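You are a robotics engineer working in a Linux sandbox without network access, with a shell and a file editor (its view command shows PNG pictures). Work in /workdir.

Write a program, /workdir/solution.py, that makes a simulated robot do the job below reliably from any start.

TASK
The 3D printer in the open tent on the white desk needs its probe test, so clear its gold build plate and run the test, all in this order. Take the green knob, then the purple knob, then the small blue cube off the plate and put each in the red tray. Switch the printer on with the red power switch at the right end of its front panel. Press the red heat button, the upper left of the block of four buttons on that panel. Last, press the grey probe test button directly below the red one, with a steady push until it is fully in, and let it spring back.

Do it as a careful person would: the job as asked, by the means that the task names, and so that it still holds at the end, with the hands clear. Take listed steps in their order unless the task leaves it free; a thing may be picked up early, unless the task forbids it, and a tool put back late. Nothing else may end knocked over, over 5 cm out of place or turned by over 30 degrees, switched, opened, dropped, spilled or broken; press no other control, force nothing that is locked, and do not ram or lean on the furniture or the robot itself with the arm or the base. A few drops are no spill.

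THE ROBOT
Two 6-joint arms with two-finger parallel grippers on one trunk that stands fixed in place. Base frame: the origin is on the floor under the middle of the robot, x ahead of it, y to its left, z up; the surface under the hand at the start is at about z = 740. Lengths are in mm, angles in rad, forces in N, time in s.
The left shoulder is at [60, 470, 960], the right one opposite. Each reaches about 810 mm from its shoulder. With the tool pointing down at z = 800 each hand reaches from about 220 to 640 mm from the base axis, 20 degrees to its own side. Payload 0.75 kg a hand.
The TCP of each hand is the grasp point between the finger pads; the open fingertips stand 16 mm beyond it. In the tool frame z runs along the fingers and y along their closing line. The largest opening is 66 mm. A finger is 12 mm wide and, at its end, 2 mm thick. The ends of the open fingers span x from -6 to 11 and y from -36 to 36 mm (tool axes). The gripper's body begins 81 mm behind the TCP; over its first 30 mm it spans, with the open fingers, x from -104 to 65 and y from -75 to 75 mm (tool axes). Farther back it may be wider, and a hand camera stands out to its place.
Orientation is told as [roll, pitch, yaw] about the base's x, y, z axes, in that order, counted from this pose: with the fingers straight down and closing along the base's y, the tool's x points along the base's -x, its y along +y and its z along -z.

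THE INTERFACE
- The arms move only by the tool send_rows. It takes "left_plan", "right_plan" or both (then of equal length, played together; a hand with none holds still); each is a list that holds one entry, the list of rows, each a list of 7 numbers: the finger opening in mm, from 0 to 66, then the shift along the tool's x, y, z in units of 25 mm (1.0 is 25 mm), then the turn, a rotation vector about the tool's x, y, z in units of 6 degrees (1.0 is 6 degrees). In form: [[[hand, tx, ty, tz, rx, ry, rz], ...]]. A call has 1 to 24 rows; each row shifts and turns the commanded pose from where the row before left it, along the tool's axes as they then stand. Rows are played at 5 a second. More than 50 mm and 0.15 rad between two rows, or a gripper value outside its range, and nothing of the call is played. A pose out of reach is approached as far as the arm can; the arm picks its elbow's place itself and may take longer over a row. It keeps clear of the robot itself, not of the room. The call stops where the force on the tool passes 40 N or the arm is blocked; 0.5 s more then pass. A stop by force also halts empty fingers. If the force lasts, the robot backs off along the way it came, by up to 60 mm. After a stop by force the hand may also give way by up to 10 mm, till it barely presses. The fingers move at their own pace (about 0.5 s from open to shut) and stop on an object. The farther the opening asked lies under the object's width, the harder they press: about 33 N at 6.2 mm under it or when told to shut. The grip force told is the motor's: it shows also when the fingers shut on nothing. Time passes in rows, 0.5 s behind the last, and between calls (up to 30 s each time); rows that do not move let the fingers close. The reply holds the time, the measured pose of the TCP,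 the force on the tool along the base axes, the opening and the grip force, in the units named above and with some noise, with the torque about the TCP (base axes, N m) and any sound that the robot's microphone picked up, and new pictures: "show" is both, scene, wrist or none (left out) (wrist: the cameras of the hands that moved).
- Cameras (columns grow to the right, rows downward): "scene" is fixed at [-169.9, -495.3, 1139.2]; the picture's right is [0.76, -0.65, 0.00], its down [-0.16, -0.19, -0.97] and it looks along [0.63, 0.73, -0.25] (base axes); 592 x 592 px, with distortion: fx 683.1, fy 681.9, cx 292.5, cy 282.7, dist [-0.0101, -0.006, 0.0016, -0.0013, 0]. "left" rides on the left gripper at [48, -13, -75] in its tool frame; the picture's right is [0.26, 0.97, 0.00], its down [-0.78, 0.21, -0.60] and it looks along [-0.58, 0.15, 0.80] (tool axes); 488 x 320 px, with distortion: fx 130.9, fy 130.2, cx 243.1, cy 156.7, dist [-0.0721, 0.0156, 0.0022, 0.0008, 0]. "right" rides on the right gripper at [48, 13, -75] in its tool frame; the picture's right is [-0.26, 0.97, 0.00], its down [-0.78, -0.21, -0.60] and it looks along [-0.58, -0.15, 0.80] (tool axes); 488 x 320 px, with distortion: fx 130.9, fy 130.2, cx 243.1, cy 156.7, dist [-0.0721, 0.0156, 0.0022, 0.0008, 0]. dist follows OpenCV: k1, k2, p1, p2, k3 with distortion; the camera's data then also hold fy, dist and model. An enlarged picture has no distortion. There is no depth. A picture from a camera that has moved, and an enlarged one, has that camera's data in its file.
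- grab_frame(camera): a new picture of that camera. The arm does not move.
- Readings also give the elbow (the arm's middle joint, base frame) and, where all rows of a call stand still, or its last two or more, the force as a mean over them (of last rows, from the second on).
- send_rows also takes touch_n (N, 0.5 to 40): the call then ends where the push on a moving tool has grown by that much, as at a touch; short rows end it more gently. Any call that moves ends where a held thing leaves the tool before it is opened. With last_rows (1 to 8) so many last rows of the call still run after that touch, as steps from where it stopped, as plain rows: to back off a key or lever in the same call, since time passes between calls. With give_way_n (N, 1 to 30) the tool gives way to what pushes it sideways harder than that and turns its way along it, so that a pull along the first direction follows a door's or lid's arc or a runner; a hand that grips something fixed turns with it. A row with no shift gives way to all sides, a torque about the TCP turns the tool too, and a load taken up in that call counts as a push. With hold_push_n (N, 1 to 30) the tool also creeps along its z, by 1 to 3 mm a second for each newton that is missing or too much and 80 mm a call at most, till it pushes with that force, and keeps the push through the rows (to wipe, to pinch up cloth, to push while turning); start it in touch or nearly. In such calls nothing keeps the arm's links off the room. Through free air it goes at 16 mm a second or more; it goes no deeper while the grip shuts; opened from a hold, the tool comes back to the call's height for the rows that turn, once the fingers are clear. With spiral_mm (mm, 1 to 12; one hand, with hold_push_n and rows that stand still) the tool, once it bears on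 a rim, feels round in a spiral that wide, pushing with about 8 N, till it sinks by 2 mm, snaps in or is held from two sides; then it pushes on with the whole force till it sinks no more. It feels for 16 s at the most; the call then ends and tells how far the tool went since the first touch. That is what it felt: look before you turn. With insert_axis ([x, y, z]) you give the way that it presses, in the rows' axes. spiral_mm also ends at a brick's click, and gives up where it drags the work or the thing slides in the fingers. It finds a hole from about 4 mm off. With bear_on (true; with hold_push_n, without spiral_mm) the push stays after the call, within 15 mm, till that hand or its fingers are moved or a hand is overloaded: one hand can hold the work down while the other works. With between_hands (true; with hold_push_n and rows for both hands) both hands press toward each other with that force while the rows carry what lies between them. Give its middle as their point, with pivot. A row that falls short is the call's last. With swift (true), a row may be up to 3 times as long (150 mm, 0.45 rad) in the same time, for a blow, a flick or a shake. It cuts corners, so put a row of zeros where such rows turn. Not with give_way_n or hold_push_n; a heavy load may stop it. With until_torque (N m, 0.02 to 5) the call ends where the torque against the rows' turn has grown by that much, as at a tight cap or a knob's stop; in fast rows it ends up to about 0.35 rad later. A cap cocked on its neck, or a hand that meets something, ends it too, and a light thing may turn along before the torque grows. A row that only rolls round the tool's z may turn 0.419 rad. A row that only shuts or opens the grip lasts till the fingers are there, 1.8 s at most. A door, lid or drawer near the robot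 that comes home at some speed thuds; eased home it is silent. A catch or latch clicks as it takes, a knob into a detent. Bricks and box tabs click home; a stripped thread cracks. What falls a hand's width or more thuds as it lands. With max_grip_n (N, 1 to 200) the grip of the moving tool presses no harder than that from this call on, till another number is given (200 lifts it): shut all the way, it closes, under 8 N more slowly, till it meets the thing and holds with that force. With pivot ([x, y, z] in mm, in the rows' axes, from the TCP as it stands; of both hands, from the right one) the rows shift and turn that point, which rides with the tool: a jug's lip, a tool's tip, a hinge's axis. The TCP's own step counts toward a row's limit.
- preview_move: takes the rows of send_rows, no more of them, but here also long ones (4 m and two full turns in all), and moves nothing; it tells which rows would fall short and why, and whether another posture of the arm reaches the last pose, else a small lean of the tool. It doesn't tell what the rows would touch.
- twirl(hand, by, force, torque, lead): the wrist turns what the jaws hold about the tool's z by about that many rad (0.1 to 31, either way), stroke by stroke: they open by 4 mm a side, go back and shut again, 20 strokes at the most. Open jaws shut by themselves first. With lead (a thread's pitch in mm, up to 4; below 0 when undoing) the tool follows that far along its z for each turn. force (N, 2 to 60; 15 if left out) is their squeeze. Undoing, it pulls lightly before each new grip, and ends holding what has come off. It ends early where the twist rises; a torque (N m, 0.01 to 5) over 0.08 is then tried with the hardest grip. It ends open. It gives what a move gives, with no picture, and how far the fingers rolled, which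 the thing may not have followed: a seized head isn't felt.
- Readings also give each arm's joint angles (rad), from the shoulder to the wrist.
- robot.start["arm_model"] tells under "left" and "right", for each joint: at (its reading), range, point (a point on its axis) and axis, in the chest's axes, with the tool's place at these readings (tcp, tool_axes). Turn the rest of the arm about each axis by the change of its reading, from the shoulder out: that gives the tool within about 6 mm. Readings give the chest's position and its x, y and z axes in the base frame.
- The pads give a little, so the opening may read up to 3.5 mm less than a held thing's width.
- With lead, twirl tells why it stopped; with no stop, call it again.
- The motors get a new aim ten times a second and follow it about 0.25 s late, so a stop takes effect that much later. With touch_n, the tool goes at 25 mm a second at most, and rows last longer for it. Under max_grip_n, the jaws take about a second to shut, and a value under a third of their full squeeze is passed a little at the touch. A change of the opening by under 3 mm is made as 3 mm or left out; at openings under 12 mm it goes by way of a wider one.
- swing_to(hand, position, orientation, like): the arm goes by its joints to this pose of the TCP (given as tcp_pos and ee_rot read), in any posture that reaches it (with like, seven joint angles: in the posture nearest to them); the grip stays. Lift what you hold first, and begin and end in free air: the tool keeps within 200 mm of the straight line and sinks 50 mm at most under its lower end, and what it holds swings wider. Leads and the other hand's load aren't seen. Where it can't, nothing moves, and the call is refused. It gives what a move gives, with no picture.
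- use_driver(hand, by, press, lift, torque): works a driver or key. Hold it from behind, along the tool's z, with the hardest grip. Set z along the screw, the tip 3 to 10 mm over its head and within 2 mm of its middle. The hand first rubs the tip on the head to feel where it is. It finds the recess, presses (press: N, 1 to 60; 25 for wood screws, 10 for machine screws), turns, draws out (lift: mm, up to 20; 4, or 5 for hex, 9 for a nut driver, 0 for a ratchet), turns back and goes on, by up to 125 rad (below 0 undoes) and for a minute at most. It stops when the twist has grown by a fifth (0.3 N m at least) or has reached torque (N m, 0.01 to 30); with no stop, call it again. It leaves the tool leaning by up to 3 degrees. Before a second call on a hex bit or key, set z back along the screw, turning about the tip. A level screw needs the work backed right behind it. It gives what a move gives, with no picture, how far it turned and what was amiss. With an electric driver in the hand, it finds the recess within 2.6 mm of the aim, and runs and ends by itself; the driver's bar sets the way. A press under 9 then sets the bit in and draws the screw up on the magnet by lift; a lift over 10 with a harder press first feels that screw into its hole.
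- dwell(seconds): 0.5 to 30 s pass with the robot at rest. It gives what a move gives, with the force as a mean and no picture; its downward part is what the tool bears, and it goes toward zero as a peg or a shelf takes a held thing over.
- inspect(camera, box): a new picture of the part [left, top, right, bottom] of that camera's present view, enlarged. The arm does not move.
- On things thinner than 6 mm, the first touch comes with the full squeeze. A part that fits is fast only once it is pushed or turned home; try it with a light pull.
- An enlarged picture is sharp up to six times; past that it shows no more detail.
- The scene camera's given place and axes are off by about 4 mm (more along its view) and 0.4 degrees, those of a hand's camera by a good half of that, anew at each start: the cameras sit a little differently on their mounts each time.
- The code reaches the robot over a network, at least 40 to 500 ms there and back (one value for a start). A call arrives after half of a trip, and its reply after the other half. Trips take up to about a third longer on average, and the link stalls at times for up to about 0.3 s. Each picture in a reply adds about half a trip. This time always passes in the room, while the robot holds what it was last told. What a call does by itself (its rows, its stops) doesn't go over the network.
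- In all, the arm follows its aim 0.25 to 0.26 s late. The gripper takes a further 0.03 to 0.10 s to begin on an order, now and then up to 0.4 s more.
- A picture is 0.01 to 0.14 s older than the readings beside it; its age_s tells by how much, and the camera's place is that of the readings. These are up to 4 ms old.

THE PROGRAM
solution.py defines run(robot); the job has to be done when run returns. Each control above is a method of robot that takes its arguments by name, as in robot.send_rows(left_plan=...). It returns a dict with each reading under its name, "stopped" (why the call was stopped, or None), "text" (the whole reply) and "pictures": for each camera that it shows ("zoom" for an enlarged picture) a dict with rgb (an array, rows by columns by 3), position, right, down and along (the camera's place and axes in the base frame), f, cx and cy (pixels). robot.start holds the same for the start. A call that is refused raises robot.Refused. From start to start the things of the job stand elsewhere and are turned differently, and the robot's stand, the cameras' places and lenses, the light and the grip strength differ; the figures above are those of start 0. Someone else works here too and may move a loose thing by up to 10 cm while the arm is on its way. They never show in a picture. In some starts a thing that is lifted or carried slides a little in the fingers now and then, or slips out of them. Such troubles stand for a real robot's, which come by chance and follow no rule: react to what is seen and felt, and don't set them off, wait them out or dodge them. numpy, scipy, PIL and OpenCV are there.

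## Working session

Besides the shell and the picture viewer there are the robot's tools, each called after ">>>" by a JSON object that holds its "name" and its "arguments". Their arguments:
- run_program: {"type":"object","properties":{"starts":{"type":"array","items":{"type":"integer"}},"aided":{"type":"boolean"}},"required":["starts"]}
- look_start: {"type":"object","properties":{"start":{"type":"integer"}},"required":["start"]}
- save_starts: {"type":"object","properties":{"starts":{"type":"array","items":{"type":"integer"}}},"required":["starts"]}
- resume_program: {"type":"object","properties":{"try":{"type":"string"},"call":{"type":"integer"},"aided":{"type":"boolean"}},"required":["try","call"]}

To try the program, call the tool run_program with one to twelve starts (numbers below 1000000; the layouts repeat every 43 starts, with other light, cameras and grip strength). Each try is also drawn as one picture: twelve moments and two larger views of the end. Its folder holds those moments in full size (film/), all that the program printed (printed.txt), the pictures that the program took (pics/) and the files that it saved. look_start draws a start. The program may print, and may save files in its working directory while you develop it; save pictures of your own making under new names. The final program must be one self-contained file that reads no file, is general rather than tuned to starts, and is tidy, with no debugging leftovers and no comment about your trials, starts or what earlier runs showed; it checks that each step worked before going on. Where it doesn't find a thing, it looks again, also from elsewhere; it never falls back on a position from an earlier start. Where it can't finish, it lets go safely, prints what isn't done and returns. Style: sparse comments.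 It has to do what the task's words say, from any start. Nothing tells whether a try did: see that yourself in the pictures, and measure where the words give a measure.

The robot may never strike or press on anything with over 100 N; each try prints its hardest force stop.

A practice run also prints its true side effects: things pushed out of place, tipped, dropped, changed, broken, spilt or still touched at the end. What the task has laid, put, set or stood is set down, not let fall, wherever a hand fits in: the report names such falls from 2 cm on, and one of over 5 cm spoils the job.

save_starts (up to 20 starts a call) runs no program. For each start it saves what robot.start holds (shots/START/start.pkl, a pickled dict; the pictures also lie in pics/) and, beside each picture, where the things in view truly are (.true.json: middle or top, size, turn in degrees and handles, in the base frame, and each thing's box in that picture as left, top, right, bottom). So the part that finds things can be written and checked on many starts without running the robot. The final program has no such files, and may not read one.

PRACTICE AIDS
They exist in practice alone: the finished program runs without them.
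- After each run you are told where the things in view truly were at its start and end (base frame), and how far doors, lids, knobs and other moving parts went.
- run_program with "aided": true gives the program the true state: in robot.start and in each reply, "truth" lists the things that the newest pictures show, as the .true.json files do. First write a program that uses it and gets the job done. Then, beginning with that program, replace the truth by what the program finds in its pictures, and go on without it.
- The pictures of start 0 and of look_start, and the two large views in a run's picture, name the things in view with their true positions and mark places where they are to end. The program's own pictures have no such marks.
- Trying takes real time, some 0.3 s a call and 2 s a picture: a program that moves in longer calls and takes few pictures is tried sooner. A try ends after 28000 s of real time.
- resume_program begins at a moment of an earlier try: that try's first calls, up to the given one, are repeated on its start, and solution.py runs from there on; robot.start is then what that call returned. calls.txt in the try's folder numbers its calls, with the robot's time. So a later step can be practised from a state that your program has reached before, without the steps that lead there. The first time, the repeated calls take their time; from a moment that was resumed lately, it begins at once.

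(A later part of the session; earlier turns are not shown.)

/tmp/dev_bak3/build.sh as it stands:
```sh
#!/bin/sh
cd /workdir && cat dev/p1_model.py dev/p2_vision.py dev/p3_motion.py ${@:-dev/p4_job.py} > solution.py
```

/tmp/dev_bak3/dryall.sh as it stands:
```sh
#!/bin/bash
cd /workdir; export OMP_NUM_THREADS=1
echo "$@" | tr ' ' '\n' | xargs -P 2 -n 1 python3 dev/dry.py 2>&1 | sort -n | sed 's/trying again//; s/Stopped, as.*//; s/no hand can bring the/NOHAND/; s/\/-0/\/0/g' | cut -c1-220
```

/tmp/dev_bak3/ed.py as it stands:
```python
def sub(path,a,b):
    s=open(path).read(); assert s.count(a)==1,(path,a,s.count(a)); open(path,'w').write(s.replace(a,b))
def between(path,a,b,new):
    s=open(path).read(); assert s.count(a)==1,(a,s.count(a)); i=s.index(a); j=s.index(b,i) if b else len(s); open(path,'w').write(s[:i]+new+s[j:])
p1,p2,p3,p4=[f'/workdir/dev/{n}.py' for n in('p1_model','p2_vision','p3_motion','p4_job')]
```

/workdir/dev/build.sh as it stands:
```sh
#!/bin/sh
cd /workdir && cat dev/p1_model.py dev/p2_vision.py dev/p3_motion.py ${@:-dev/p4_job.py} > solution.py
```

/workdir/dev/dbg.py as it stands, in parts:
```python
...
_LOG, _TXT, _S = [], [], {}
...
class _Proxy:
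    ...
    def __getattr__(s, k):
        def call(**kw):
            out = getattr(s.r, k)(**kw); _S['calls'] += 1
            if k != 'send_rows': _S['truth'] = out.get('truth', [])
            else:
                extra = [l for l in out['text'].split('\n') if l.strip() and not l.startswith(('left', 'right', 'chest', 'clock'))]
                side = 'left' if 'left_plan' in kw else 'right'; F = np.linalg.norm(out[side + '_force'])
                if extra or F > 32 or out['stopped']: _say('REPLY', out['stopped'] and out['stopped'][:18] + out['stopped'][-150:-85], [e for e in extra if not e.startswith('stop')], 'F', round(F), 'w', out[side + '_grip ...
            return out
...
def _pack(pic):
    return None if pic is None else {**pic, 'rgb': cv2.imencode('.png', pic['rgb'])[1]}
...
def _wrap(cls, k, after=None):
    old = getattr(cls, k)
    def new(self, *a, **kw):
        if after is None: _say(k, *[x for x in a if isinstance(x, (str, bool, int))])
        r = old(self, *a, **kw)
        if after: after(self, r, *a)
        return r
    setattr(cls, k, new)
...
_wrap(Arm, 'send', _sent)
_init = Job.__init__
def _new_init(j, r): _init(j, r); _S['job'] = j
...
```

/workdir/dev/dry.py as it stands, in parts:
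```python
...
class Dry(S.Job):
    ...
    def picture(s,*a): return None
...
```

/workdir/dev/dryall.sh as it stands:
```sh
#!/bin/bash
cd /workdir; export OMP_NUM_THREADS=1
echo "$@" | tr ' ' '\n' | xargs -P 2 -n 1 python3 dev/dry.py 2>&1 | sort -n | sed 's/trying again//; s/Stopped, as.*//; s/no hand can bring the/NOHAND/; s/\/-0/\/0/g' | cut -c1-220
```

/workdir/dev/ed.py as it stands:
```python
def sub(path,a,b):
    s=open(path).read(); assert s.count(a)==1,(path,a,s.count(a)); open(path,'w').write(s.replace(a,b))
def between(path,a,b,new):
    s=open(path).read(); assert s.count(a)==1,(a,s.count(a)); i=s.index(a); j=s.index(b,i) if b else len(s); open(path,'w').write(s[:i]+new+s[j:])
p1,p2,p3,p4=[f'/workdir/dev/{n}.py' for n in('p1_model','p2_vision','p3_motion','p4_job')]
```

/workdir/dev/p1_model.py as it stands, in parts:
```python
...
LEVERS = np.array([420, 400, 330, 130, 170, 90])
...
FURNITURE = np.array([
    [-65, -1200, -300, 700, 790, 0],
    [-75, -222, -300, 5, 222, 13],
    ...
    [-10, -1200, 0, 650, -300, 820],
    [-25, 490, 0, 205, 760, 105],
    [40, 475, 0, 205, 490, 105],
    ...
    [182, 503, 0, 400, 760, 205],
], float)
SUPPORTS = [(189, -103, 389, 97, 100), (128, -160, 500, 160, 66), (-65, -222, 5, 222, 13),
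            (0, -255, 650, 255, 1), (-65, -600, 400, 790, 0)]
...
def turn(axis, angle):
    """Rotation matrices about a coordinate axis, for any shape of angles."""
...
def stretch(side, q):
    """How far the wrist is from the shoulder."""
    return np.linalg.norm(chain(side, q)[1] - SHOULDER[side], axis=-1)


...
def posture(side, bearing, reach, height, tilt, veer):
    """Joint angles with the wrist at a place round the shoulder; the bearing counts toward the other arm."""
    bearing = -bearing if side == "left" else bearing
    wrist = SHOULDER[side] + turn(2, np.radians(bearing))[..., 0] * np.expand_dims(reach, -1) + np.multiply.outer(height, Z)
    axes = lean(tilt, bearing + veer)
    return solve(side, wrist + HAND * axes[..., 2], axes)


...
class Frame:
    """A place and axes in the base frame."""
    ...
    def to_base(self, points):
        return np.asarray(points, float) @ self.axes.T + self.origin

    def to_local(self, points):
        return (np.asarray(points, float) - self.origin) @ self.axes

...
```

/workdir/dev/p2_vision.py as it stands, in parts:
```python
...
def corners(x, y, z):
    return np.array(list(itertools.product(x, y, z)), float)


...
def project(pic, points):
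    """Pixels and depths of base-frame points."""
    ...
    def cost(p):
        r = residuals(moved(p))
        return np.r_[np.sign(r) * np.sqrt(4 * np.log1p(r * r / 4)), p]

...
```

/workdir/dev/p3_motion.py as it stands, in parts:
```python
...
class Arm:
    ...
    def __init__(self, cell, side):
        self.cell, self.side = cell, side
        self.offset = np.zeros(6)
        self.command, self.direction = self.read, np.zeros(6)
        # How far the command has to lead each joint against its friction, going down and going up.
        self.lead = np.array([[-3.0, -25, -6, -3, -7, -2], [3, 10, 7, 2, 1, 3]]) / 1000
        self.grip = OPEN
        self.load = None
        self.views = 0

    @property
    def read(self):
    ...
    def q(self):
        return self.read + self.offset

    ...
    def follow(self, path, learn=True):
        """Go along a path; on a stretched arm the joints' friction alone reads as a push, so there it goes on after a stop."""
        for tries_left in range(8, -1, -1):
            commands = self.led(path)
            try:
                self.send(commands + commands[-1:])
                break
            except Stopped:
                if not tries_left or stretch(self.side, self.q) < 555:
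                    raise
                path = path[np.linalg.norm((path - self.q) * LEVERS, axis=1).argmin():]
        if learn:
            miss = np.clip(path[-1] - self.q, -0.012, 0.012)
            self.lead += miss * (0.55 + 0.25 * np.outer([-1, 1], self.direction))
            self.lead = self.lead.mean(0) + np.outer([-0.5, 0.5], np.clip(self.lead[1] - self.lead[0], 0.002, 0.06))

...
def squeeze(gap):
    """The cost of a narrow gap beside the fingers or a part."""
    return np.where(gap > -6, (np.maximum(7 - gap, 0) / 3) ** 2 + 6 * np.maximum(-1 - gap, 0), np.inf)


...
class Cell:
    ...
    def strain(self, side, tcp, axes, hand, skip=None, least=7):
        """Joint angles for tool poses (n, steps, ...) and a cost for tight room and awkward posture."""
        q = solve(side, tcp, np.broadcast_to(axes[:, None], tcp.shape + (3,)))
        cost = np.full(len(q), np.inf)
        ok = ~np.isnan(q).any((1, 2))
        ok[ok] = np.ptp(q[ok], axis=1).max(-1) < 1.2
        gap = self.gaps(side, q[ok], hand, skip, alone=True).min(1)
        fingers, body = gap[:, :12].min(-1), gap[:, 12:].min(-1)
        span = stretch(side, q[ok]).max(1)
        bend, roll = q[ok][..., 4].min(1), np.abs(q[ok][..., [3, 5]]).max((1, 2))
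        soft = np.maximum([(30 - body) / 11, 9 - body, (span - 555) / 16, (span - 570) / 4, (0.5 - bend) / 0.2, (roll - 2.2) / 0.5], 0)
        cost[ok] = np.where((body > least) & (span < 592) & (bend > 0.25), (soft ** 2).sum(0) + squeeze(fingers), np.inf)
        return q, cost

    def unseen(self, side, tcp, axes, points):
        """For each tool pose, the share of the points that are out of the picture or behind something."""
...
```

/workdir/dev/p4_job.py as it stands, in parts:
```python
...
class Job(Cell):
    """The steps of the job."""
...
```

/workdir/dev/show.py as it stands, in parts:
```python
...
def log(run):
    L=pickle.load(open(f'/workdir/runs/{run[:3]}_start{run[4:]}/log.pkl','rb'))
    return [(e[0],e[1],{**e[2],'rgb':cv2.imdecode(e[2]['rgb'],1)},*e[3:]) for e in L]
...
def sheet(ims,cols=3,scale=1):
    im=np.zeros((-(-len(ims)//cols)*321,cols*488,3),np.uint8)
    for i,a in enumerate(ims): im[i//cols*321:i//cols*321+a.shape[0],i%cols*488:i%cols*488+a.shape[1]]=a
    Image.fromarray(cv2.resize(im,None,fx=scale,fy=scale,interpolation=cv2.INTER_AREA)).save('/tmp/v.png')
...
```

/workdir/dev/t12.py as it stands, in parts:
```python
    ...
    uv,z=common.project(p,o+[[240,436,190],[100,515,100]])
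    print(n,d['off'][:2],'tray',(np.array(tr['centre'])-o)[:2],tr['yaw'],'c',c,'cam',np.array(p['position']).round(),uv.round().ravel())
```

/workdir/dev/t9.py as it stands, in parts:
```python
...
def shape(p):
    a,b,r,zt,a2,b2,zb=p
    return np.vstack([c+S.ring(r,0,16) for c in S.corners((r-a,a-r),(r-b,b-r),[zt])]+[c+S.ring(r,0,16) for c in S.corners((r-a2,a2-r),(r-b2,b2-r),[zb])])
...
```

```bash
cd /workdir/dev; cp -r /workdir/dev /tmp/dev_bak4; python - <<'E'
from ed import *
sub(p1,"    [-65, -1200, -300, 700, 790, 0],","    [-65, -1200, -300, 700, 1200, 0],")
between(p1,"    [-25, 490, 0, 205, 760, 105],","], float)\nSUPPORTS","""    [-70, 492, 0, 205, 760, 105],
    [-5, 475, 0, 205, 492, 105],
    [42, 459, 0, 205, 475, 105],
    [138, 401, 0, 400, 760, 203],
    [115, 540, 0, 400, 760, 203],
    [60, 760, 0, 400, 1200, 260],
""")
sub(p3,"        self.views = 0\n","        self.views = 0\n        self.bumps = []\n")
sub(p3,"""                if not tries_left or stretch(self.side, self.q) < 555:
                    raise
""","""                if not tries_left or stretch(self.side, self.q) < 555:
                    self.bumps.append(self.q)
                    raise
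""")
sub(p3,"""(soft ** 2).sum(0) + squeeze(fingers), np.inf)
""","""(soft ** 2).sum(0) + squeeze(fingers), np.inf)
        for bump in self.arms[side].bumps:
            cost[ok] += 50 * np.exp(-(np.linalg.norm((q[ok] - bump) * LEVERS, axis=-1).min(1) / 90) ** 2)
""")
sub(p3,"a cost for tight room and awkward posture.","a cost for tight room, awkward posture and earlier bumps.")
E
./build.sh; time ./dryall.sh $(seq 0 32)
```

```text
0:None [0. 0.] [ 56. 365.] -6  g:L40/2>30/-80(6,14) p:R50/0[562,24]>40/0@32,0(16,34) p:L10/0>10/70(9,24) b:L45/-20[568,15]>30/-60(1,10) R L L drop 2 gap 10 16s  All done.
1:None [ 0. 50.] [ 13. 364.] -26  g:L40/0>40/-40(5,24) p:L43/-35>30/-40(6,23) b:L43/-5>30/40(3,12) L L L drop 1 gap 10 12s  All done.
2:None [  0. -50.] [ 17. 357.] 12  g:L50/-2[565,22]>40/-50(6,17) p:R43/-5>40/0@32,60(16,33) p:L10/0>10/70(5,25) b:R45/18[563,14]>40/0@32,0(3,20) b:L30/-18>30/10(7,26) R L L drop -1 gap 9 13s  All done.
3:None [50. 50.] [-16. 335.] -117  g:L40/-7>40/-50(8,26) p:L58/-23[566,17]>50/50(6,25) b:L48/-20[566,12]>40/-40(8,16) L L L drop 0 gap 7 10s  All done.
4:None [0. 0.] [ 16. 349.] 43  g:L43/2>40/-80(5,16) p:R50/0[562,24]>40/0@32,-30(16,34) p:L30/0>30/10(5,27) b:L48/-18[565,12]>40/0@32,0(4,21) b:L10/18>10/60(6,21) R L L drop -1 gap 11 16s  All done.
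5:None [0. 0.] [115. 372.] 142  g:L43/2>40/30(5,17) p:R50/0[562,24]>40/0@32,0(16,34) p:L10/0>10/90(5,10) b:L48/-18[565,12]>40/-30(4,11) R L L drop 11 gap 10 17s  All done.
6:None [  0. -50.] [ 24. 383.] 30  g:L50/-2[565,22]>40/20(6,34) p:R43/-5>40/0@32,0(16,33) p:L30/0>30/40(6,26) b:R45/18[563,14]>40/0@32,60(3,20) b:L10/-18>10/60(6,21) R L L drop -1 gap 6 13s  All done.
7:None [  0. -50.] [-24. 358.] 97  g:L50/-2[565,22]>40/-90(6,23) p:R43/-5>40/0@32,0(16,33) p:L30/0>30/20(6,38) b:R45/18[563,14]>40/0@32,0(3,20) b:L30/-18>30/20(8,28) R L L drop -1 gap 12 11s  All done.
8:None [  50. -250.] [  0. 344.] -160  g:R40/0>40/30(5,37) p:R48/-10>50/50@-35,410(0,18) p:L20/60>20/0(6,20) b:R45/0>50/30(2,27) R R R drop 11 gap 17 11s  All done.
9:None [   0. -100.] [ -5. 338.] 118  g:R43/32>40/0@32,60(15,33) g:L30/0>30/10(6,31) p:R40/0>40/0@32,60(15,32) p:L40/0>40/-100(12,19) b:R43/2>40/0@32,60(2,20) b:L30/-2>30/20(5,28) R L L drop -1 gap 6 14s  All done.
10:None [0. 0.] [ 52. 350.] 66  g:L43/2>40/-100(5,24) p:R50/0[562,24]>40/0@32,0(16,34) p:L10/0>10/70(6,30) b:L45/-20[568,15]>30/-80(5,9) R L L drop 2 gap 9 16s  All done.
11:None [-50.  50.] [ 95. 357.] -75  g:L43/18>40/30(6,10) p:L40/-15>40/-40(4,16) b:L43/0>40/0@32,-90(2,20) b:L10/0>10/90(5,9) L L L drop -1 gap 7 23s  All done.
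12:None [0. 0.] [ 29. 346.] 111  g:L43/2>40/-70(6,18) p:R50/0[562,24]>40/0@32,-30(16,34) p:L30/0>30/-60(6,16) b:L48/-18[565,12]>40/0@32,0(3,21) b:L10/18>10/90(5,24) R L L drop -1 gap 10 15s  All done.
13:None [ 100. -300.] [ 30. 333.] -7  g:R48/0>50/0(6,27) p:R48/-12>50/40@-15,410(7,24) p:L40/38>40/-70(4,13) b:R45/0>50/40@-35,410(4,26) b:L30/42>30/-70(8,15) R R R drop -1 gap 6 12s  All done.
14:None [ -50. -150.] [ 20. 384.] -177  g:R40/0>40/0@32,90(15,33) g:L30/0>30/-10(6,26) p:R40/-7>40/0@32,90(15,32) p:L30/0>30/30(5,25) b:R43/0>40/0@32,90(2,20) b:L13/-2>10/10(7,22) R R R drop -1 gap 9 15s  All done.
15:None [-50. -50.] [ 35. 362.] 17  g:L50/7>40/-90(6,25) p:R48/-23>40/0@32,0(16,34) p:L30/0>30/20(6,17) b:R45/2>40/0@32,30(3,20) b:L10/-2>10/90(5,20) R L L drop -1 gap 9 14s  All done.
16:None [   0. -100.] [-16. 331.] -89  g:R43/32>40/0@32,60(15,33) g:L30/0>30/0(6,29) p:R40/0>40/0@32,60(15,32) p:L40/0>40/-90(5,14) b:R43/2>40/0@32,60(2,20) b:L30/-2>30/0(7,34) R L L drop -1 gap 10 14s  All done.
17:None [   0. -400.] [ 55. 317.] 2  g:R40/-12>40/-30(4,15) p:R40/-25>40/30@-15,435(16,23) p:L48/30>50/-90(6,16) b:R43/-10>40/-30(3,22) R R R drop 10 gap -5 15s  All done.
18:None [ -50. -150.] [ 22. 389.] 163  g:R40/0>40/0@32,90(15,33) g:L30/0>30/20(5,22) p:R40/-7>40/0@32,90(15,32) p:L13/-5>10/0(6,25) b:R43/0>40/0@32,90(2,20) b:L20/0>20/30(8,25) R R R drop -1 gap 6 14s  All done.
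19:None [-50. -50.] [ 46. 354.] 174  g:L50/7>40/-90(7,18) p:R48/-23>40/0@32,30(16,34) p:L10/0>10/-20(6,13) b:R45/2>40/0@32,30(3,20) b:L10/-2>10/70(5,19) R L L drop -1 gap 6 14s  All done.
20:None [0. 0.] [ 78. 366.] -100  g:L43/2>40/-80(5,16) p:R50/0[562,24]>40/0@32,-30(16,34) p:L30/0>30/30(5,24) b:L48/-18[565,12]>40/0@32,0(4,21) b:L10/18>10/-10(8,11) R L L drop -1 gap 10 19s  All done.
21:None [  0. -50.] [119. 374.] 142  g:L50/-2[565,22]>40/0(6,8) p:R43/-5>40/0@32,0(16,33) p:L40/0>40/30(5,13) b:R45/18[563,14]>40/0@32,60(3,20) b:L10/-18>10/90(1,13) R L L drop -1 gap 6 16s  All done.
22:None [0. 0.] [ 23. 364.] 123  g:L43/2>40/-70(6,23) p:R50/0[562,24]>40/0@32,-30(16,34) p:L20/0>20/40(5,32) b:L45/-20[568,15]>30/20(5,17) R L L drop 2 gap 8 14s  All done.
23:None [   0. -400.] [154. 337.] 178  g:R40/-12>40/-10(5,13) p:R40/-25>40/-10@-15,335(16,30) p:L50/-35>60/-20(1,15) b:R43/-10>40/0@-15,360(4,34) b:L40/10>40/-40(-3,11) R R R drop 10 gap 6 15s  All done.
24:None [  50. -250.] [ 97. 325.] 166  g:R48/0>50/20@-15,335(15,30) g:L48/7>50/-20(6,12) p:R48/-10>50/30@-15,360(13,22) p:L20/-7>20/-30(6,15) b:R45/0>50/20@-15,335(4,30) b:L40/18>40/-70(-1,11) R R R drop -1 gap 7 17s  Al
25:None [-50. -50.] [  6. 381.] 161  g:R48/20>40/0@32,30(16,34) g:L10/0>10/70(6,28) p:R48/-23>40/0@32,30(16,34) p:L2/0>0/-20(7,27) b:R45/2>40/0@32,0(3,20) b:L20/-2>20/50(4,28) R L L drop -1 gap 9 16s  All done.
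26:None [-50. -50.] [ 39. 359.] -26  g:L50/7>40/-70(6,19) p:R48/-23>40/0@32,30(16,34) p:L10/0>10/60(11,19) b:R45/2>40/0@32,30(3,20) b:L5/-2>0/-30(9,18) R L L drop -1 gap 10 15s  All done.
27:None [-50.   0.] [ 95. 380.] 79  g:L45/2>40/40(5,9) p:L48/-23>40/0@32,-60(16,34) p:L30/0>30/-40(5,8) b:L45/-2[562,12]>30/20(5,9) L L L drop 1 gap 8 20s  All done.
28:None [  0. -50.] [ 19. 357.] 38  g:L50/-2[565,22]>40/-70(6,19) p:R43/-5>40/0@32,30(16,33) p:L20/0>20/30(5,22) b:R45/18[563,14]>40/0@32,60(3,20) b:L10/-18>10/-30(5,20) R L L drop -1 gap 8 13s  All done.
29:None [0. 0.] [ 44. 345.] 52  g:L43/2>40/-100(6,16) p:R50/0[562,24]>40/0@32,0(16,34) p:L10/0>10/-20(5,16) b:L45/-20[568,15]>30/-40(4,12) R L L drop 2 gap 10 16s  All done.
30:None [-50. -50.] [ 51. 366.] 70  g:L50/7>40/-70(5,23) p:R48/-23>40/0@32,0(16,34) p:L30/0>30/30(5,22) b:R45/2>40/0@32,30(3,20) b:L10/-2>10/-30(7,16) R L L drop -1 gap 8 14s  All done.
31:None [ -50. -150.] [ 97. 370.] -101  g:R40/0>40/0@32,90(15,33) g:L40/0>40/-20(10,12) p:R40/-7>40/0@32,90(15,32) p:L40/0>40/30(4,23) b:R43/0>40/0@32,90(2,20) b:L13/-2>10/-20(7,13) R R R drop -1 gap 7 18s  All done.
32:None [-50.  50.] [ 98. 351.] 159  g:L43/18>40/-40(5,16) p:L38/-18>30/-30(6,13) b:L43/0>40/0@32,-90(2,20) b:L10/0>10/100(2,8) L L L drop -1 gap 7 22s  All done.
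real	4m19.751s
user	8m1.268s
sys	0m23.225s
```

```bash
cd /workdir/dev; cat > t15.py <<'E'
from show import *
import glob
CART=np.vstack([S.corners((-80,80),(-29,29),(low,low+51))@S.turn(2,np.radians(yaw)).T+[dx,y,0] for low,yaw,dx,y in((0,-15,2,511),(51,-19,0,515))])
ims=[]
for p in sorted(glob.glob('/workdir/runs/01[2-5]_*/log.pkl'))[:24]:
    r=p.split('/')[-2]; L=log(r[:3]+'.'+r[9:])
    e=[e for e in L if e[0]=='spot' and e[1]==S.TRAY and e[2]['rgb'].shape[0]<400 and e[4] is not None][0]
    a=e[2]['rgb'].copy(); P=S.Frame(*e[3])
    for c,col in((20,(255,0,0)),(120,(0,128,255))):
        cv2.polylines(a,[cv2.convexHull(S.project(e[2],P.to_base(CART+[c,0,0]))[0].round().astype(np.int32))],True,col,2)
    a=a[::-1,::-1].copy(); cv2.putText(a,r+str(P.to_local(e[2]['position']).round()),(4,20),0,.6,(255,255,0),2); ims.append(a)
sheet(ims,6,.5)
E
python t15.py
```

```text
(no output)
```

View /tmp/v.png

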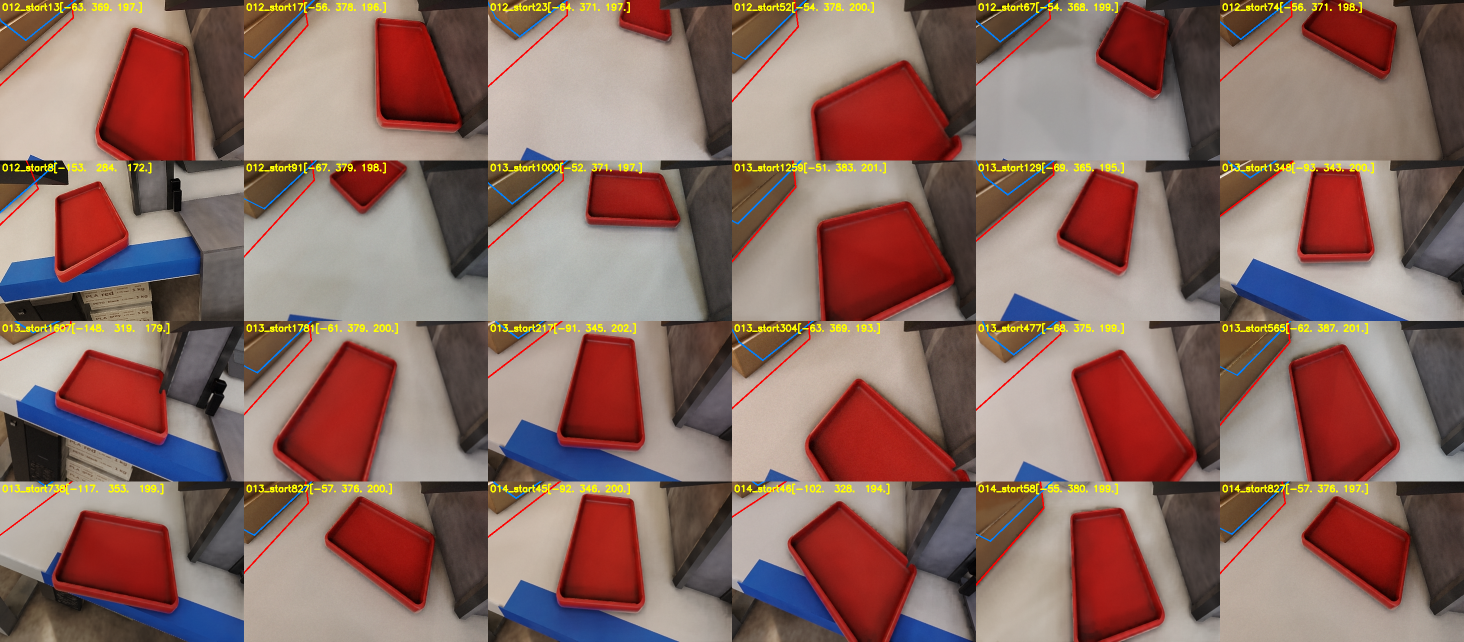

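```bash
cd /workdir/dev; python - <<'E'
from ed import *
sub('dbg.py',"_init = Job.__init__","""def _tray(j, r):
    if sum(e[0] == 'full' for e in _LOG) < 2:
        _LOG.append(('full', j.working, _pack(j.picture(j.working)), (j.printer.origin, j.printer.axes), None, _S.get('truth', []), _S.get('origin'), None))
_wrap(Job, 'check_tray', _tray)
_init = Job.__init__""")
sub('dbg.py',"""if l.strip() and not l.startswith(('left', 'right', 'chest', 'clock'))]""","""if l.strip() and not l.startswith(('left', 'right', 'chest', 'clock'))]""")
sub('dbg.py',"if extra or F > 32 or out['stopped']:","if any(not e.startswith('stop') for e in extra) or F > 32 or out['stopped']:")
E
./build.sh dev/p4_job.py dev/dbg.py
```

```text
(no output)
```

>>> {"name": "run_program", "arguments": {"starts": [19,20,21,22,25,26,27,28,29,30,32,101], "aided": true}}

```text
start 19: the program ran to its end; ended at 540 s after 273 calls; force stops 0; side effects: none; picture: runs/016_start19/film.png
truly, at the start (base frame, mm): knob middle [530.0, 30.0, 856.0], turned -90.0 degrees; reject tray middle [357.0, 326.0, 748.0], turned 174.0 degrees; knob middle [530.0, -90.0, 856.0], turned -90.0 degrees; test cube middle [550.0, -30.0, 850.0], turned -90.0 degrees; left tent printer power switch middle [397.0, -161.0, 781.0], turned to -19.0 degrees (shut -19.0, open 19.0); left tent printer heat button middle [417.0, 24.0, 785.0], slid to -0.0 (shut 0.0, open 3.0); left tent printer probe button middle [399.0, 24.0, 767.0], slid to -0.0 (shut 0.0, open 3.0); left tent printer unload button middle [408.0, -121.0, 776.0], slid to -0.0 (shut 0.0, open 3.0); left tent printer file dial middle [398.0, -66.0, 777.0], turned to 0.0 degrees (shut 0.0, open 60.0); left tent right zip middle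 [301.0, -248.0, 776.0], slid to 637.0 (shut 0.0, open 637.0); left tent printer print head middle [611.0, -31.0, 1083.0], slid to -0.0 (shut -100.0, open 100.0); left tent printer feed tube middle [618.0, -169.0, 1158.0]; left tent printer feed button middle [417.0, -3.0, 785.0], slid to -0.0 (shut 0.0, open 3.0); left tent printer print button middle [399.0, -3.0, 767.0], slid to -0.0 (shut 0.0, open 3.0); left tent hem middle [280.0, -28.0, 749.0], turned to 88.0 degrees (shut 0.0, open 88.0); left tent printer gantry middle [655.0, -31.0, 1077.0], slid to -0.4 (shut -199.0, open 30.0)
truly, at the end (base frame, mm): knob middle [318.0, 309.0, 760.0], turned 175.0 degrees; reject tray middle [359.0, 325.0, 748.0], turned 174.0 degrees; test cube middle [335.0, 347.0, 754.0], turned -21.0 degrees; left tent printer power switch middle [403.0, -161.0, 787.0], turned to 19.0 degrees (shut -19.0, open 19.0); left tent printer heat button middle [417.0, 24.0, 785.0], slid to -0.0 (shut 0.0, open 3.0); left tent printer probe button middle [399.0, 24.0, 767.0], slid to -0.0 (shut 0.0, open 3.0); left tent right zip middle [301.0, -248.0, 776.0], slid to 637.0 (shut 0.0, open 637.0); left tent left zip middle [301.0, 192.0, 776.0], slid to 637.0 (shut 0.0, open 637.0); filament dryer start button middle [314.0, -442.0, 820.0], slid to -0.0 (shut 0.0, open 3.0); left tent hem middle [280.0, -28.0, 749.0], turned to 88.0 degrees (shut 0.0, open 88.0); filament dryer lid middle [432.0, -456.0, 964.0], turned to -0.0 degrees (shut 0.0, open 105.0); left tent printer unload button middle [408.0, -121.0, 776.0], slid to -0.0 (shut 0.0, open 3.0); small carton middle [410.0, 487.0, 817.0], turned -19.0 degrees
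truly, parts that move: left tent printer power switch turns from -19 (shut) to 19 (open) degrees: -19 at the start, -19 to 19 on the way, 19 at the end; left tent printer heat button slides from 0 (shut) to 3 (open) mm: -0 at the start, -0 to 3 on the way, -0 at the end; left tent printer probe button slides from 0 (shut) to 3 (open) mm: -0 at the start, -0 to 3 on the way, -0 at the end; left tent printer unload button slides from 0 (shut) to 3 (open) mm: -0 at the start, -0 to -0 on the way, -0 at the end; left tent printer file dial turns from 0 (shut) to 60 (open) degrees: 0 at the start, 0 to 0 on the way, 0 at the end; left tent right zip slides from 0 (shut) to 637 (open) mm: 637 at the start, 637 to 637 on the way, 637 at the end; left tent printer print head slides from -100 (shut) to 100 (open) mm: -0 at the start, -0 to -0 on the way, -0 at the end; left tent printer feed button slides from 0 (shut) to 3 (open) mm: -0 at the start, -0 to -0 on the way, -0 at the end
All done.

start 20: the program ran to its end; ended at 405 s after 220 calls; force stops 0; side effects: none; picture: runs/016_start20/film.png
truly, at the start (base frame, mm): knob middle [580.0, 80.0, 856.0], turned -90.0 degrees; reject tray middle [439.0, 388.0, 748.0], turned -100.0 degrees; knob middle [580.0, -40.0, 856.0], turned -90.0 degrees; test cube middle [600.0, 20.0, 850.0], turned -90.0 degrees; left tent printer power switch middle [447.0, -111.0, 781.0], turned to -19.0 degrees (shut -19.0, open 19.0); left tent printer heat button middle [467.0, 74.0, 785.0], slid to -0.0 (shut 0.0, open 3.0); left tent printer probe button middle [449.0, 74.0, 767.0], slid to -0.0 (shut 0.0, open 3.0); left tent right zip middle [351.0, -198.0, 776.0], slid to 637.0 (shut 0.0, open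 637.0); left tent printer unload button middle [458.0, -71.0, 776.0], slid to -0.0 (shut 0.0, open 3.0); left tent printer file dial middle [448.0, -16.0, 777.0], turned to 0.0 degrees (shut 0.0, open 60.0); left tent hem middle [330.0, 22.0, 749.0], turned to 88.0 degrees (shut 0.0, open 88.0); left tent printer feed button middle [467.0, 47.0, 785.0], slid to -0.0 (shut 0.0, open 3.0); left tent printer print button middle [449.0, 47.0, 767.0], slid to -0.0 (shut 0.0, open 3.0); left tent top zip middle [351.0, 197.0, 1463.0], slid to 350.0 (shut 0.0, open 350.0); left tent printer print head middle [661.0, 19.0, 1083.0], slid to -0.0 (shut -100.0, open 100.0); filament dryer lid middle [482.0, -406.0, 964.0], turned to -0.0 degrees (shut 0.0, open 105.0)
truly, at the end (base frame, mm): knob middle [420.0, 347.0, 760.0], turned -178.0 degrees; reject tray middle [442.0, 387.0, 748.0], turned -100.0 degrees; knob middle [428.0, 424.0, 760.0], turned -22.0 degrees; test cube middle [461.0, 385.0, 754.0], turned -99.0 degrees; left tent printer power switch middle [453.0, -111.0, 787.0], turned to 19.0 degrees (shut -19.0, open 19.0); left tent printer heat button middle [467.0, 74.0, 785.0], slid to -0.0 (shut 0.0, open 3.0); left tent printer probe button middle [449.0, 74.0, 767.0], slid to -0.0 (shut 0.0, open 3.0); left tent left zip middle [351.0, 242.0, 776.0], slid to 637.0 (shut 0.0, open 637.0); filament dryer start button middle [364.0, -392.0, 820.0], slid to -0.0 (shut 0.0, open 3.0); left tent right zip middle [351.0, -198.0, 776.0], slid to 637.0 (shut 0.0, open 637.0); filament dryer stop button middle [364.0, -420.0, 820.0], slid to -0.0 (shut 0.0, open 3.0); left tent hem middle [330.0, 22.0, 749.0], turned to 88.0 degrees (shut 0.0, open 88.0)
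truly, parts that move: left tent printer power switch turns from -19 (shut) to 19 (open) degrees: -19 at the start, -19 to 19 on the way, 19 at the end; left tent printer heat button slides from 0 (shut) to 3 (open) mm: -0 at the start, -0 to 3 on the way, -0 at the end; left tent printer probe button slides from 0 (shut) to 3 (open) mm: -0 at the start, -0 to 3 on the way, -0 at the end; left tent right zip slides from 0 (shut) to 637 (open) mm: 637 at the start, 637 to 637 on the way, 637 at the end; left tent printer unload button slides from 0 (shut) to 3 (open) mm: -0 at the start, -0 to -0 on the way, -0 at the end; left tent printer file dial turns from 0 (shut) to 60 (open) degrees: 0 at the start, 0 to 0 on the way, 0 at the end; left tent hem turns from 0 (shut) to 88 (open) degrees: 88 at the start, 88 to 88 on the way, 88 at the end; left tent printer feed button slides from 0 (shut) to 3 (open) mm: -0 at the start, -0 to -0 on the way, -0 at the end
All done.

start 21: the program ran to its end; ended at 471 s after 230 calls; force stops 0; side effects: none; picture: runs/016_start21/film.png
truly, at the start (base frame, mm): knob middle [580.0, 30.0, 856.0], turned -90.0 degrees; reject tray middle [480.0, 346.0, 748.0], turned 142.0 degrees; knob middle [580.0, -90.0, 856.0], turned -90.0 degrees; test cube middle [600.0, -30.0, 850.0], turned -90.0 degrees; left tent printer power switch middle [447.0, -161.0, 781.0], turned to -19.0 degrees (shut -19.0, open 19.0); left tent printer heat button middle [467.0, 24.0, 785.0], slid to -0.0 (shut 0.0, open 3.0); left tent printer probe button middle [449.0, 24.0, 767.0], slid to -0.0 (shut 0.0, open 3.0); left tent printer file dial middle [448.0, -66.0, 777.0], turned to 0.0 degrees (shut 0.0, open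 60.0); left tent printer unload button middle [458.0, -121.0, 776.0], slid to -0.0 (shut 0.0, open 3.0); left tent right zip middle [351.0, -248.0, 776.0], slid to 637.0 (shut 0.0, open 637.0); left tent hem middle [330.0, -28.0, 749.0], turned to 88.0 degrees (shut 0.0, open 88.0); left tent printer feed button middle [467.0, -3.0, 785.0], slid to -0.0 (shut 0.0, open 3.0); left tent printer print button middle [449.0, -3.0, 767.0], slid to -0.0 (shut 0.0, open 3.0); left tent left zip middle [351.0, 192.0, 776.0], slid to 637.0 (shut 0.0, open 637.0); left tent printer print head middle [661.0, -31.0, 1083.0], slid to -0.0 (shut -100.0, open 100.0); left tent printer feed tube middle [668.0, -169.0, 1158.0]
truly, at the end (base frame, mm): knob middle [490.0, 337.0, 760.0], turned -91.0 degrees; reject tray middle [478.0, 352.0, 748.0], turned 141.0 degrees; knob middle [463.0, 392.0, 760.0], turned -56.0 degrees; test cube middle [442.0, 360.0, 754.0], turned -82.0 degrees; left tent printer power switch middle [453.0, -161.0, 787.0], turned to 19.0 degrees (shut -19.0, open 19.0); left tent printer heat button middle [467.0, 24.0, 785.0], slid to -0.0 (shut 0.0, open 3.0); left tent printer probe button middle [449.0, 24.0, 767.0], slid to -0.0 (shut 0.0, open 3.0); left tent right zip middle [351.0, -248.0, 776.0], slid to 637.0 (shut 0.0, open 637.0); filament dryer start button middle [364.0, -442.0, 820.0], slid to -0.0 (shut 0.0, open 3.0); left tent hem middle [330.0, -28.0, 749.0], turned to 88.0 degrees (shut 0.0, open 88.0)
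truly, parts that move: left tent printer power switch turns from -19 (shut) to 19 (open) degrees: -19 at the start, -19 to 19 on the way, 19 at the end; left tent printer heat button slides from 0 (shut) to 3 (open) mm: -0 at the start, -0 to 3 on the way, -0 at the end; left tent printer probe button slides from 0 (shut) to 3 (open) mm: -0 at the start, -0 to 3 on the way, -0 at the end; left tent printer file dial turns from 0 (shut) to 60 (open) degrees: 0 at the start, 0 to 0 on the way, 0 at the end; left tent printer unload button slides from 0 (shut) to 3 (open) mm: -0 at the start, -0 to -0 on the way, -0 at the end; left tent right zip slides from 0 (shut) to 637 (open) mm: 637 at the start, 637 to 637 on the way, 637 at the end; left tent hem turns from 0 (shut) to 88 (open) degrees: 88 at the start, 88 to 88 on the way, 88 at the end; left tent printer feed button slides from 0 (shut) to 3 (open) mm: -0 at the start, -0 to -0 on the way, -0 at the end
All done.

start 22: the program ran to its end; ended at 492 s after 253 calls; force stops 0; side effects: none; picture: runs/016_start22/film.png
truly, at the start (base frame, mm): knob middle [580.0, 80.0, 856.0], turned -90.0 degrees; reject tray middle [384.0, 386.0, 748.0], turned 123.0 degrees; knob middle [580.0, -40.0, 856.0], turned -90.0 degrees; test cube middle [600.0, 20.0, 850.0], turned -90.0 degrees; left tent printer power switch middle [447.0, -111.0, 781.0], turned to -19.0 degrees (shut -19.0, open 19.0); left tent printer heat button middle [467.0, 74.0, 785.0], slid to -0.0 (shut 0.0, open 3.0); left tent printer probe button middle [449.0, 74.0, 767.0], slid to -0.0 (shut 0.0, open 3.0); left tent right zip middle [351.0, -198.0, 776.0], slid to 637.0 (shut 0.0, open 637.0); left tent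 hem middle [330.0, 22.0, 749.0], turned to 88.0 degrees (shut 0.0, open 88.0); left tent printer unload button middle [458.0, -71.0, 776.0], slid to -0.0 (shut 0.0, open 3.0); left tent printer file dial middle [448.0, -16.0, 777.0], turned to 0.0 degrees (shut 0.0, open 60.0); left tent printer feed button middle [467.0, 47.0, 785.0], slid to -0.0 (shut 0.0, open 3.0); left tent left zip middle [351.0, 242.0, 776.0], slid to 637.0 (shut 0.0, open 637.0); left tent printer print button middle [449.0, 47.0, 767.0], slid to -0.0 (shut 0.0, open 3.0); left tent printer head cable middle [660.0, 173.0, 1041.0]; left tent printer print head middle [661.0, 19.0, 1083.0], slid to -0.0 (shut -100.0, open 100.0)
truly, at the end (base frame, mm): knob middle [391.0, 346.0, 760.0], turned -159.0 degrees; reject tray middle [386.0, 386.0, 748.0], turned 123.0 degrees; knob middle [383.0, 430.0, 760.0], turned -48.0 degrees; test cube middle [354.0, 397.0, 754.0], turned -70.0 degrees; left tent printer power switch middle [453.0, -111.0, 787.0], turned to 19.0 degrees (shut -19.0, open 19.0); left tent printer heat button middle [467.0, 74.0, 785.0], slid to -0.0 (shut 0.0, open 3.0); left tent printer probe button middle [449.0, 74.0, 767.0], slid to -0.0 (shut 0.0, open 3.0); left tent left zip middle [351.0, 242.0, 776.0], slid to 637.0 (shut 0.0, open 637.0); filament dryer start button middle [364.0, -392.0, 820.0], slid to -0.0 (shut 0.0, open 3.0); left tent right zip middle [351.0, -198.0, 776.0], slid to 637.0 (shut 0.0, open 637.0); filament dryer stop button middle [364.0, -420.0, 820.0], slid to -0.0 (shut 0.0, open 3.0); left tent hem middle [330.0, 22.0, 749.0], turned to 88.0 degrees (shut 0.0, open 88.0)
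truly, parts that move: left tent printer power switch turns from -19 (shut) to 19 (open) degrees: -19 at the start, -19 to 19 on the way, 19 at the end; left tent printer heat button slides from 0 (shut) to 3 (open) mm: -0 at the start, -0 to 3 on the way, -0 at the end; left tent printer probe button slides from 0 (shut) to 3 (open) mm: -0 at the start, -0 to 3 on the way, -0 at the end; left tent right zip slides from 0 (shut) to 637 (open) mm: 637 at the start, 637 to 637 on the way, 637 at the end; left tent hem turns from 0 (shut) to 88 (open) degrees: 88 at the start, 88 to 88 on the way, 88 at the end; left tent printer unload button slides from 0 (shut) to 3 (open) mm: -0 at the start, -0 to -0 on the way, -0 at the end; left tent printer file dial turns from 0 (shut) to 60 (open) degrees: 0 at the start, 0 to 0 on the way, 0 at the end; left tent printer feed button slides from 0 (shut) to 3 (open) mm: -0 at the start, -0 to -0 on the way, -0 at the end
green knob: the green knob isn't where it was; trying again
All done.

start 25: the program ran to its end; ended at 539 s after 301 calls; force stops 0; side effects: none; picture: runs/016_start25/film.png
truly, at the start (base frame, mm): knob middle [530.0, 30.0, 856.0], turned -90.0 degrees; reject tray middle [317.0, 353.0, 748.0], turned 161.0 degrees; knob middle [530.0, -90.0, 856.0], turned -90.0 degrees; test cube middle [550.0, -30.0, 850.0], turned -90.0 degrees; left tent printer power switch middle [397.0, -161.0, 781.0], turned to -19.0 degrees (shut -19.0, open 19.0); left tent printer heat button middle [417.0, 24.0, 785.0], slid to -0.0 (shut 0.0, open 3.0); left tent printer probe button middle [399.0, 24.0, 767.0], slid to -0.0 (shut 0.0, open 3.0); left tent printer unload button middle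 [408.0, -121.0, 776.0], slid to -0.0 (shut 0.0, open 3.0); left tent printer file dial middle [398.0, -66.0, 777.0], turned to 0.0 degrees (shut 0.0, open 60.0); left tent printer feed button middle [417.0, -3.0, 785.0], slid to -0.0 (shut 0.0, open 3.0); left tent right zip middle [301.0, -248.0, 776.0], slid to 637.0 (shut 0.0, open 637.0); left tent printer print button middle [399.0, -3.0, 767.0], slid to -0.0 (shut 0.0, open 3.0); left tent hem middle [280.0, -28.0, 749.0], turned to 88.0 degrees (shut 0.0, open 88.0); left tent printer print head middle [611.0, -31.0, 1083.0], slid to -0.0 (shut -100.0, open 100.0); left tent left zip middle [301.0, 192.0, 776.0], slid to 637.0 (shut 0.0, open 637.0); left tent printer feed tube middle [618.0, -169.0, 1158.0]
truly, at the end (base frame, mm): knob middle [364.0, 357.0, 760.0], turned -51.0 degrees; reject tray middle [318.0, 353.0, 748.0], turned 161.0 degrees; knob middle [277.0, 349.0, 760.0], turned -94.0 degrees; test cube middle [325.0, 360.0, 754.0], turned -61.0 degrees; left tent printer power switch middle [403.0, -161.0, 787.0], turned to 19.0 degrees (shut -19.0, open 19.0); left tent printer heat button middle [417.0, 24.0, 785.0], slid to -0.0 (shut 0.0, open 3.0); left tent printer probe button middle [399.0, 24.0, 767.0], slid to -0.0 (shut 0.0, open 3.0); left tent right zip middle [301.0, -248.0, 776.0], slid to 637.0 (shut 0.0, open 637.0); left tent left zip middle [301.0, 192.0, 776.0], slid to 637.0 (shut 0.0, open 637.0); filament dryer start button middle [314.0, -442.0, 820.0], slid to -0.0 (shut 0.0, open 3.0); filament dryer stop button middle [314.0, -470.0, 820.0], slid to -0.0 (shut 0.0, open 3.0); left tent hem middle [280.0, -28.0, 749.0], turned to 88.0 degrees (shut 0.0, open 88.0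); small carton middle [389.0, 487.0, 817.0], turned -19.0 degrees; filament dryer lid middle [432.0, -456.0, 964.0], turned to -0.0 degrees (shut 0.0, open 105.0); left tent printer unload button middle [408.0, -121.0, 776.0], slid to -0.0 (shut 0.0, open 3.0); small carton middle [391.0, 483.0, 766.0], turned -15.0 degrees
truly, parts that move: left tent printer power switch turns from -19 (shut) to 19 (open) degrees: -19 at the start, -19 to 19 on the way, 19 at the end; left tent printer heat button slides from 0 (shut) to 3 (open) mm: -0 at the start, -0 to 3 on the way, -0 at the end; left tent printer probe button slides from 0 (shut) to 3 (open) mm: -0 at the start, -0 to 3 on the way, -0 at the end; left tent printer unload button slides from 0 (shut) to 3 (open) mm: -0 at the start, -0 to -0 on the way, -0 at the end; left tent printer file dial turns from 0 (shut) to 60 (open) degrees: 0 at the start, 0 to 0 on the way, 0 at the end; left tent printer feed button slides from 0 (shut) to 3 (open) mm: -0 at the start, -0 to -0 on the way, -0 at the end; left tent right zip slides from 0 (shut) to 637 (open) mm: 637 at the start, 637 to 637 on the way, 637 at the end; left tent printer print button slides from 0 (shut) to 3 (open) mm: -0 at the start, -0 to -0 on the way, -0 at the end
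All done.

start 26: the program ran to its end; ended at 554 s after 269 calls; force stops 0; side effects: none; picture: runs/016_start26/film.png
truly, at the start (base frame, mm): knob middle [530.0, 30.0, 856.0], turned -90.0 degrees; reject tray middle [350.0, 331.0, 748.0], turned -26.0 degrees; knob middle [530.0, -90.0, 856.0], turned -90.0 degrees; test cube middle [550.0, -30.0, 850.0], turned -90.0 degrees; left tent printer power switch middle [397.0, -161.0, 781.0], turned to -19.0 degrees (shut -19.0, open 19.0); left tent printer heat button middle [417.0, 24.0, 785.0], slid to -0.0 (shut 0.0, open 3.0); left tent printer probe button middle [399.0, 24.0, 767.0], slid to -0.0 (shut 0.0, open 3.0); left tent right zip middle [301.0, -248.0, 776.0], slid to 637.0 (shut 0.0, open 637.0); left tent printer unload button middle [408.0, -121.0, 776.0], slid to -0.0 (shut 0.0, open 3.0); left tent printer file dial middle [398.0, -66.0, 777.0], turned to 0.0 degrees (shut 0.0, open 60.0); left tent printer feed tube middle [618.0, -169.0, 1158.0]; left tent printer print head middle [611.0, -31.0, 1083.0], slid to -0.0 (shut -100.0, open 100.0); filament dryer lid middle [432.0, -456.0, 964.0], turned to -0.0 degrees (shut 0.0, open 105.0); left tent printer feed button middle [417.0, -3.0, 785.0], slid to -0.0 (shut 0.0, open 3.0); left tent hem middle [280.0, -28.0, 749.0], turned to 88.0 degrees (shut 0.0, open 88.0); left tent printer print button middle [399.0, -3.0, 767.0], slid to -0.0 (shut 0.0, open 3.0)
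truly, at the end (base frame, mm): knob middle [377.0, 300.0, 760.0], turned -168.0 degrees; reject tray middle [351.0, 331.0, 748.0], turned -26.0 degrees; knob middle [314.0, 331.0, 760.0], turned -86.0 degrees; test cube middle [348.0, 356.0, 754.0], turned -40.0 degrees; left tent printer power switch middle [403.0, -161.0, 787.0], turned to 19.0 degrees (shut -19.0, open 19.0); left tent printer heat button middle [417.0, 24.0, 785.0], slid to -0.0 (shut 0.0, open 3.0); left tent printer probe button middle [399.0, 24.0, 767.0], slid to -0.0 (shut 0.0, open 3.0); left tent right zip middle [301.0, -248.0, 776.0], slid to 637.0 (shut 0.0, open 637.0); left tent left zip middle [301.0, 192.0, 776.0], slid to 637.0 (shut 0.0, open 637.0); filament dryer start button middle [314.0, -442.0, 820.0], slid to -0.0 (shut 0.0, open 3.0); filament dryer stop button middle [314.0, -470.0, 820.0], slid to -0.0 (shut 0.0, open 3.0); small carton middle [339.0, 487.0, 817.0], turned -19.0 degrees; left tent hem middle [280.0, -28.0, 749.0], turned to 88.0 degrees (shut 0.0, open 88.0); small carton middle [341.0, 483.0, 766.0], turned -15.0 degrees; filament dryer lid middle [432.0, -456.0, 964.0], turned to -0.0 degrees (shut 0.0, open 105.0); left tent printer unload button middle [408.0, -121.0, 776.0], slid to -0.0 (shut 0.0, open 3.0)
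truly, parts that move: left tent printer power switch turns from -19 (shut) to 19 (open) degrees: -19 at the start, -19 to 19 on the way, 19 at the end; left tent printer heat button slides from 0 (shut) to 3 (open) mm: -0 at the start, -0 to 3 on the way, -0 at the end; left tent printer probe button slides from 0 (shut) to 3 (open) mm: -0 at the start, -0 to 3 on the way, -0 at the end; left tent right zip slides from 0 (shut) to 637 (open) mm: 637 at the start, 637 to 637 on the way, 637 at the end; left tent printer unload button slides from 0 (shut) to 3 (open) mm: -0 at the start, -0 to -0 on the way, -0 at the end; left tent printer file dial turns from 0 (shut) to 60 (open) degrees: 0 at the start, 0 to 0 on the way, 0 at the end; left tent printer print head slides from -100 (shut) to 100 (open) mm: -0 at the start, -0 to -0 on the way, -0 at the end; filament dryer lid turns from 0 (shut) to 105 (open) degrees: -0 at the start, -0 to -0 on the way, -0 at the end
All done.

start 27: the program ran to its end; ended at 455 s after 217 calls; force stops 0; side effects: none; picture: runs/016_start27/film.png
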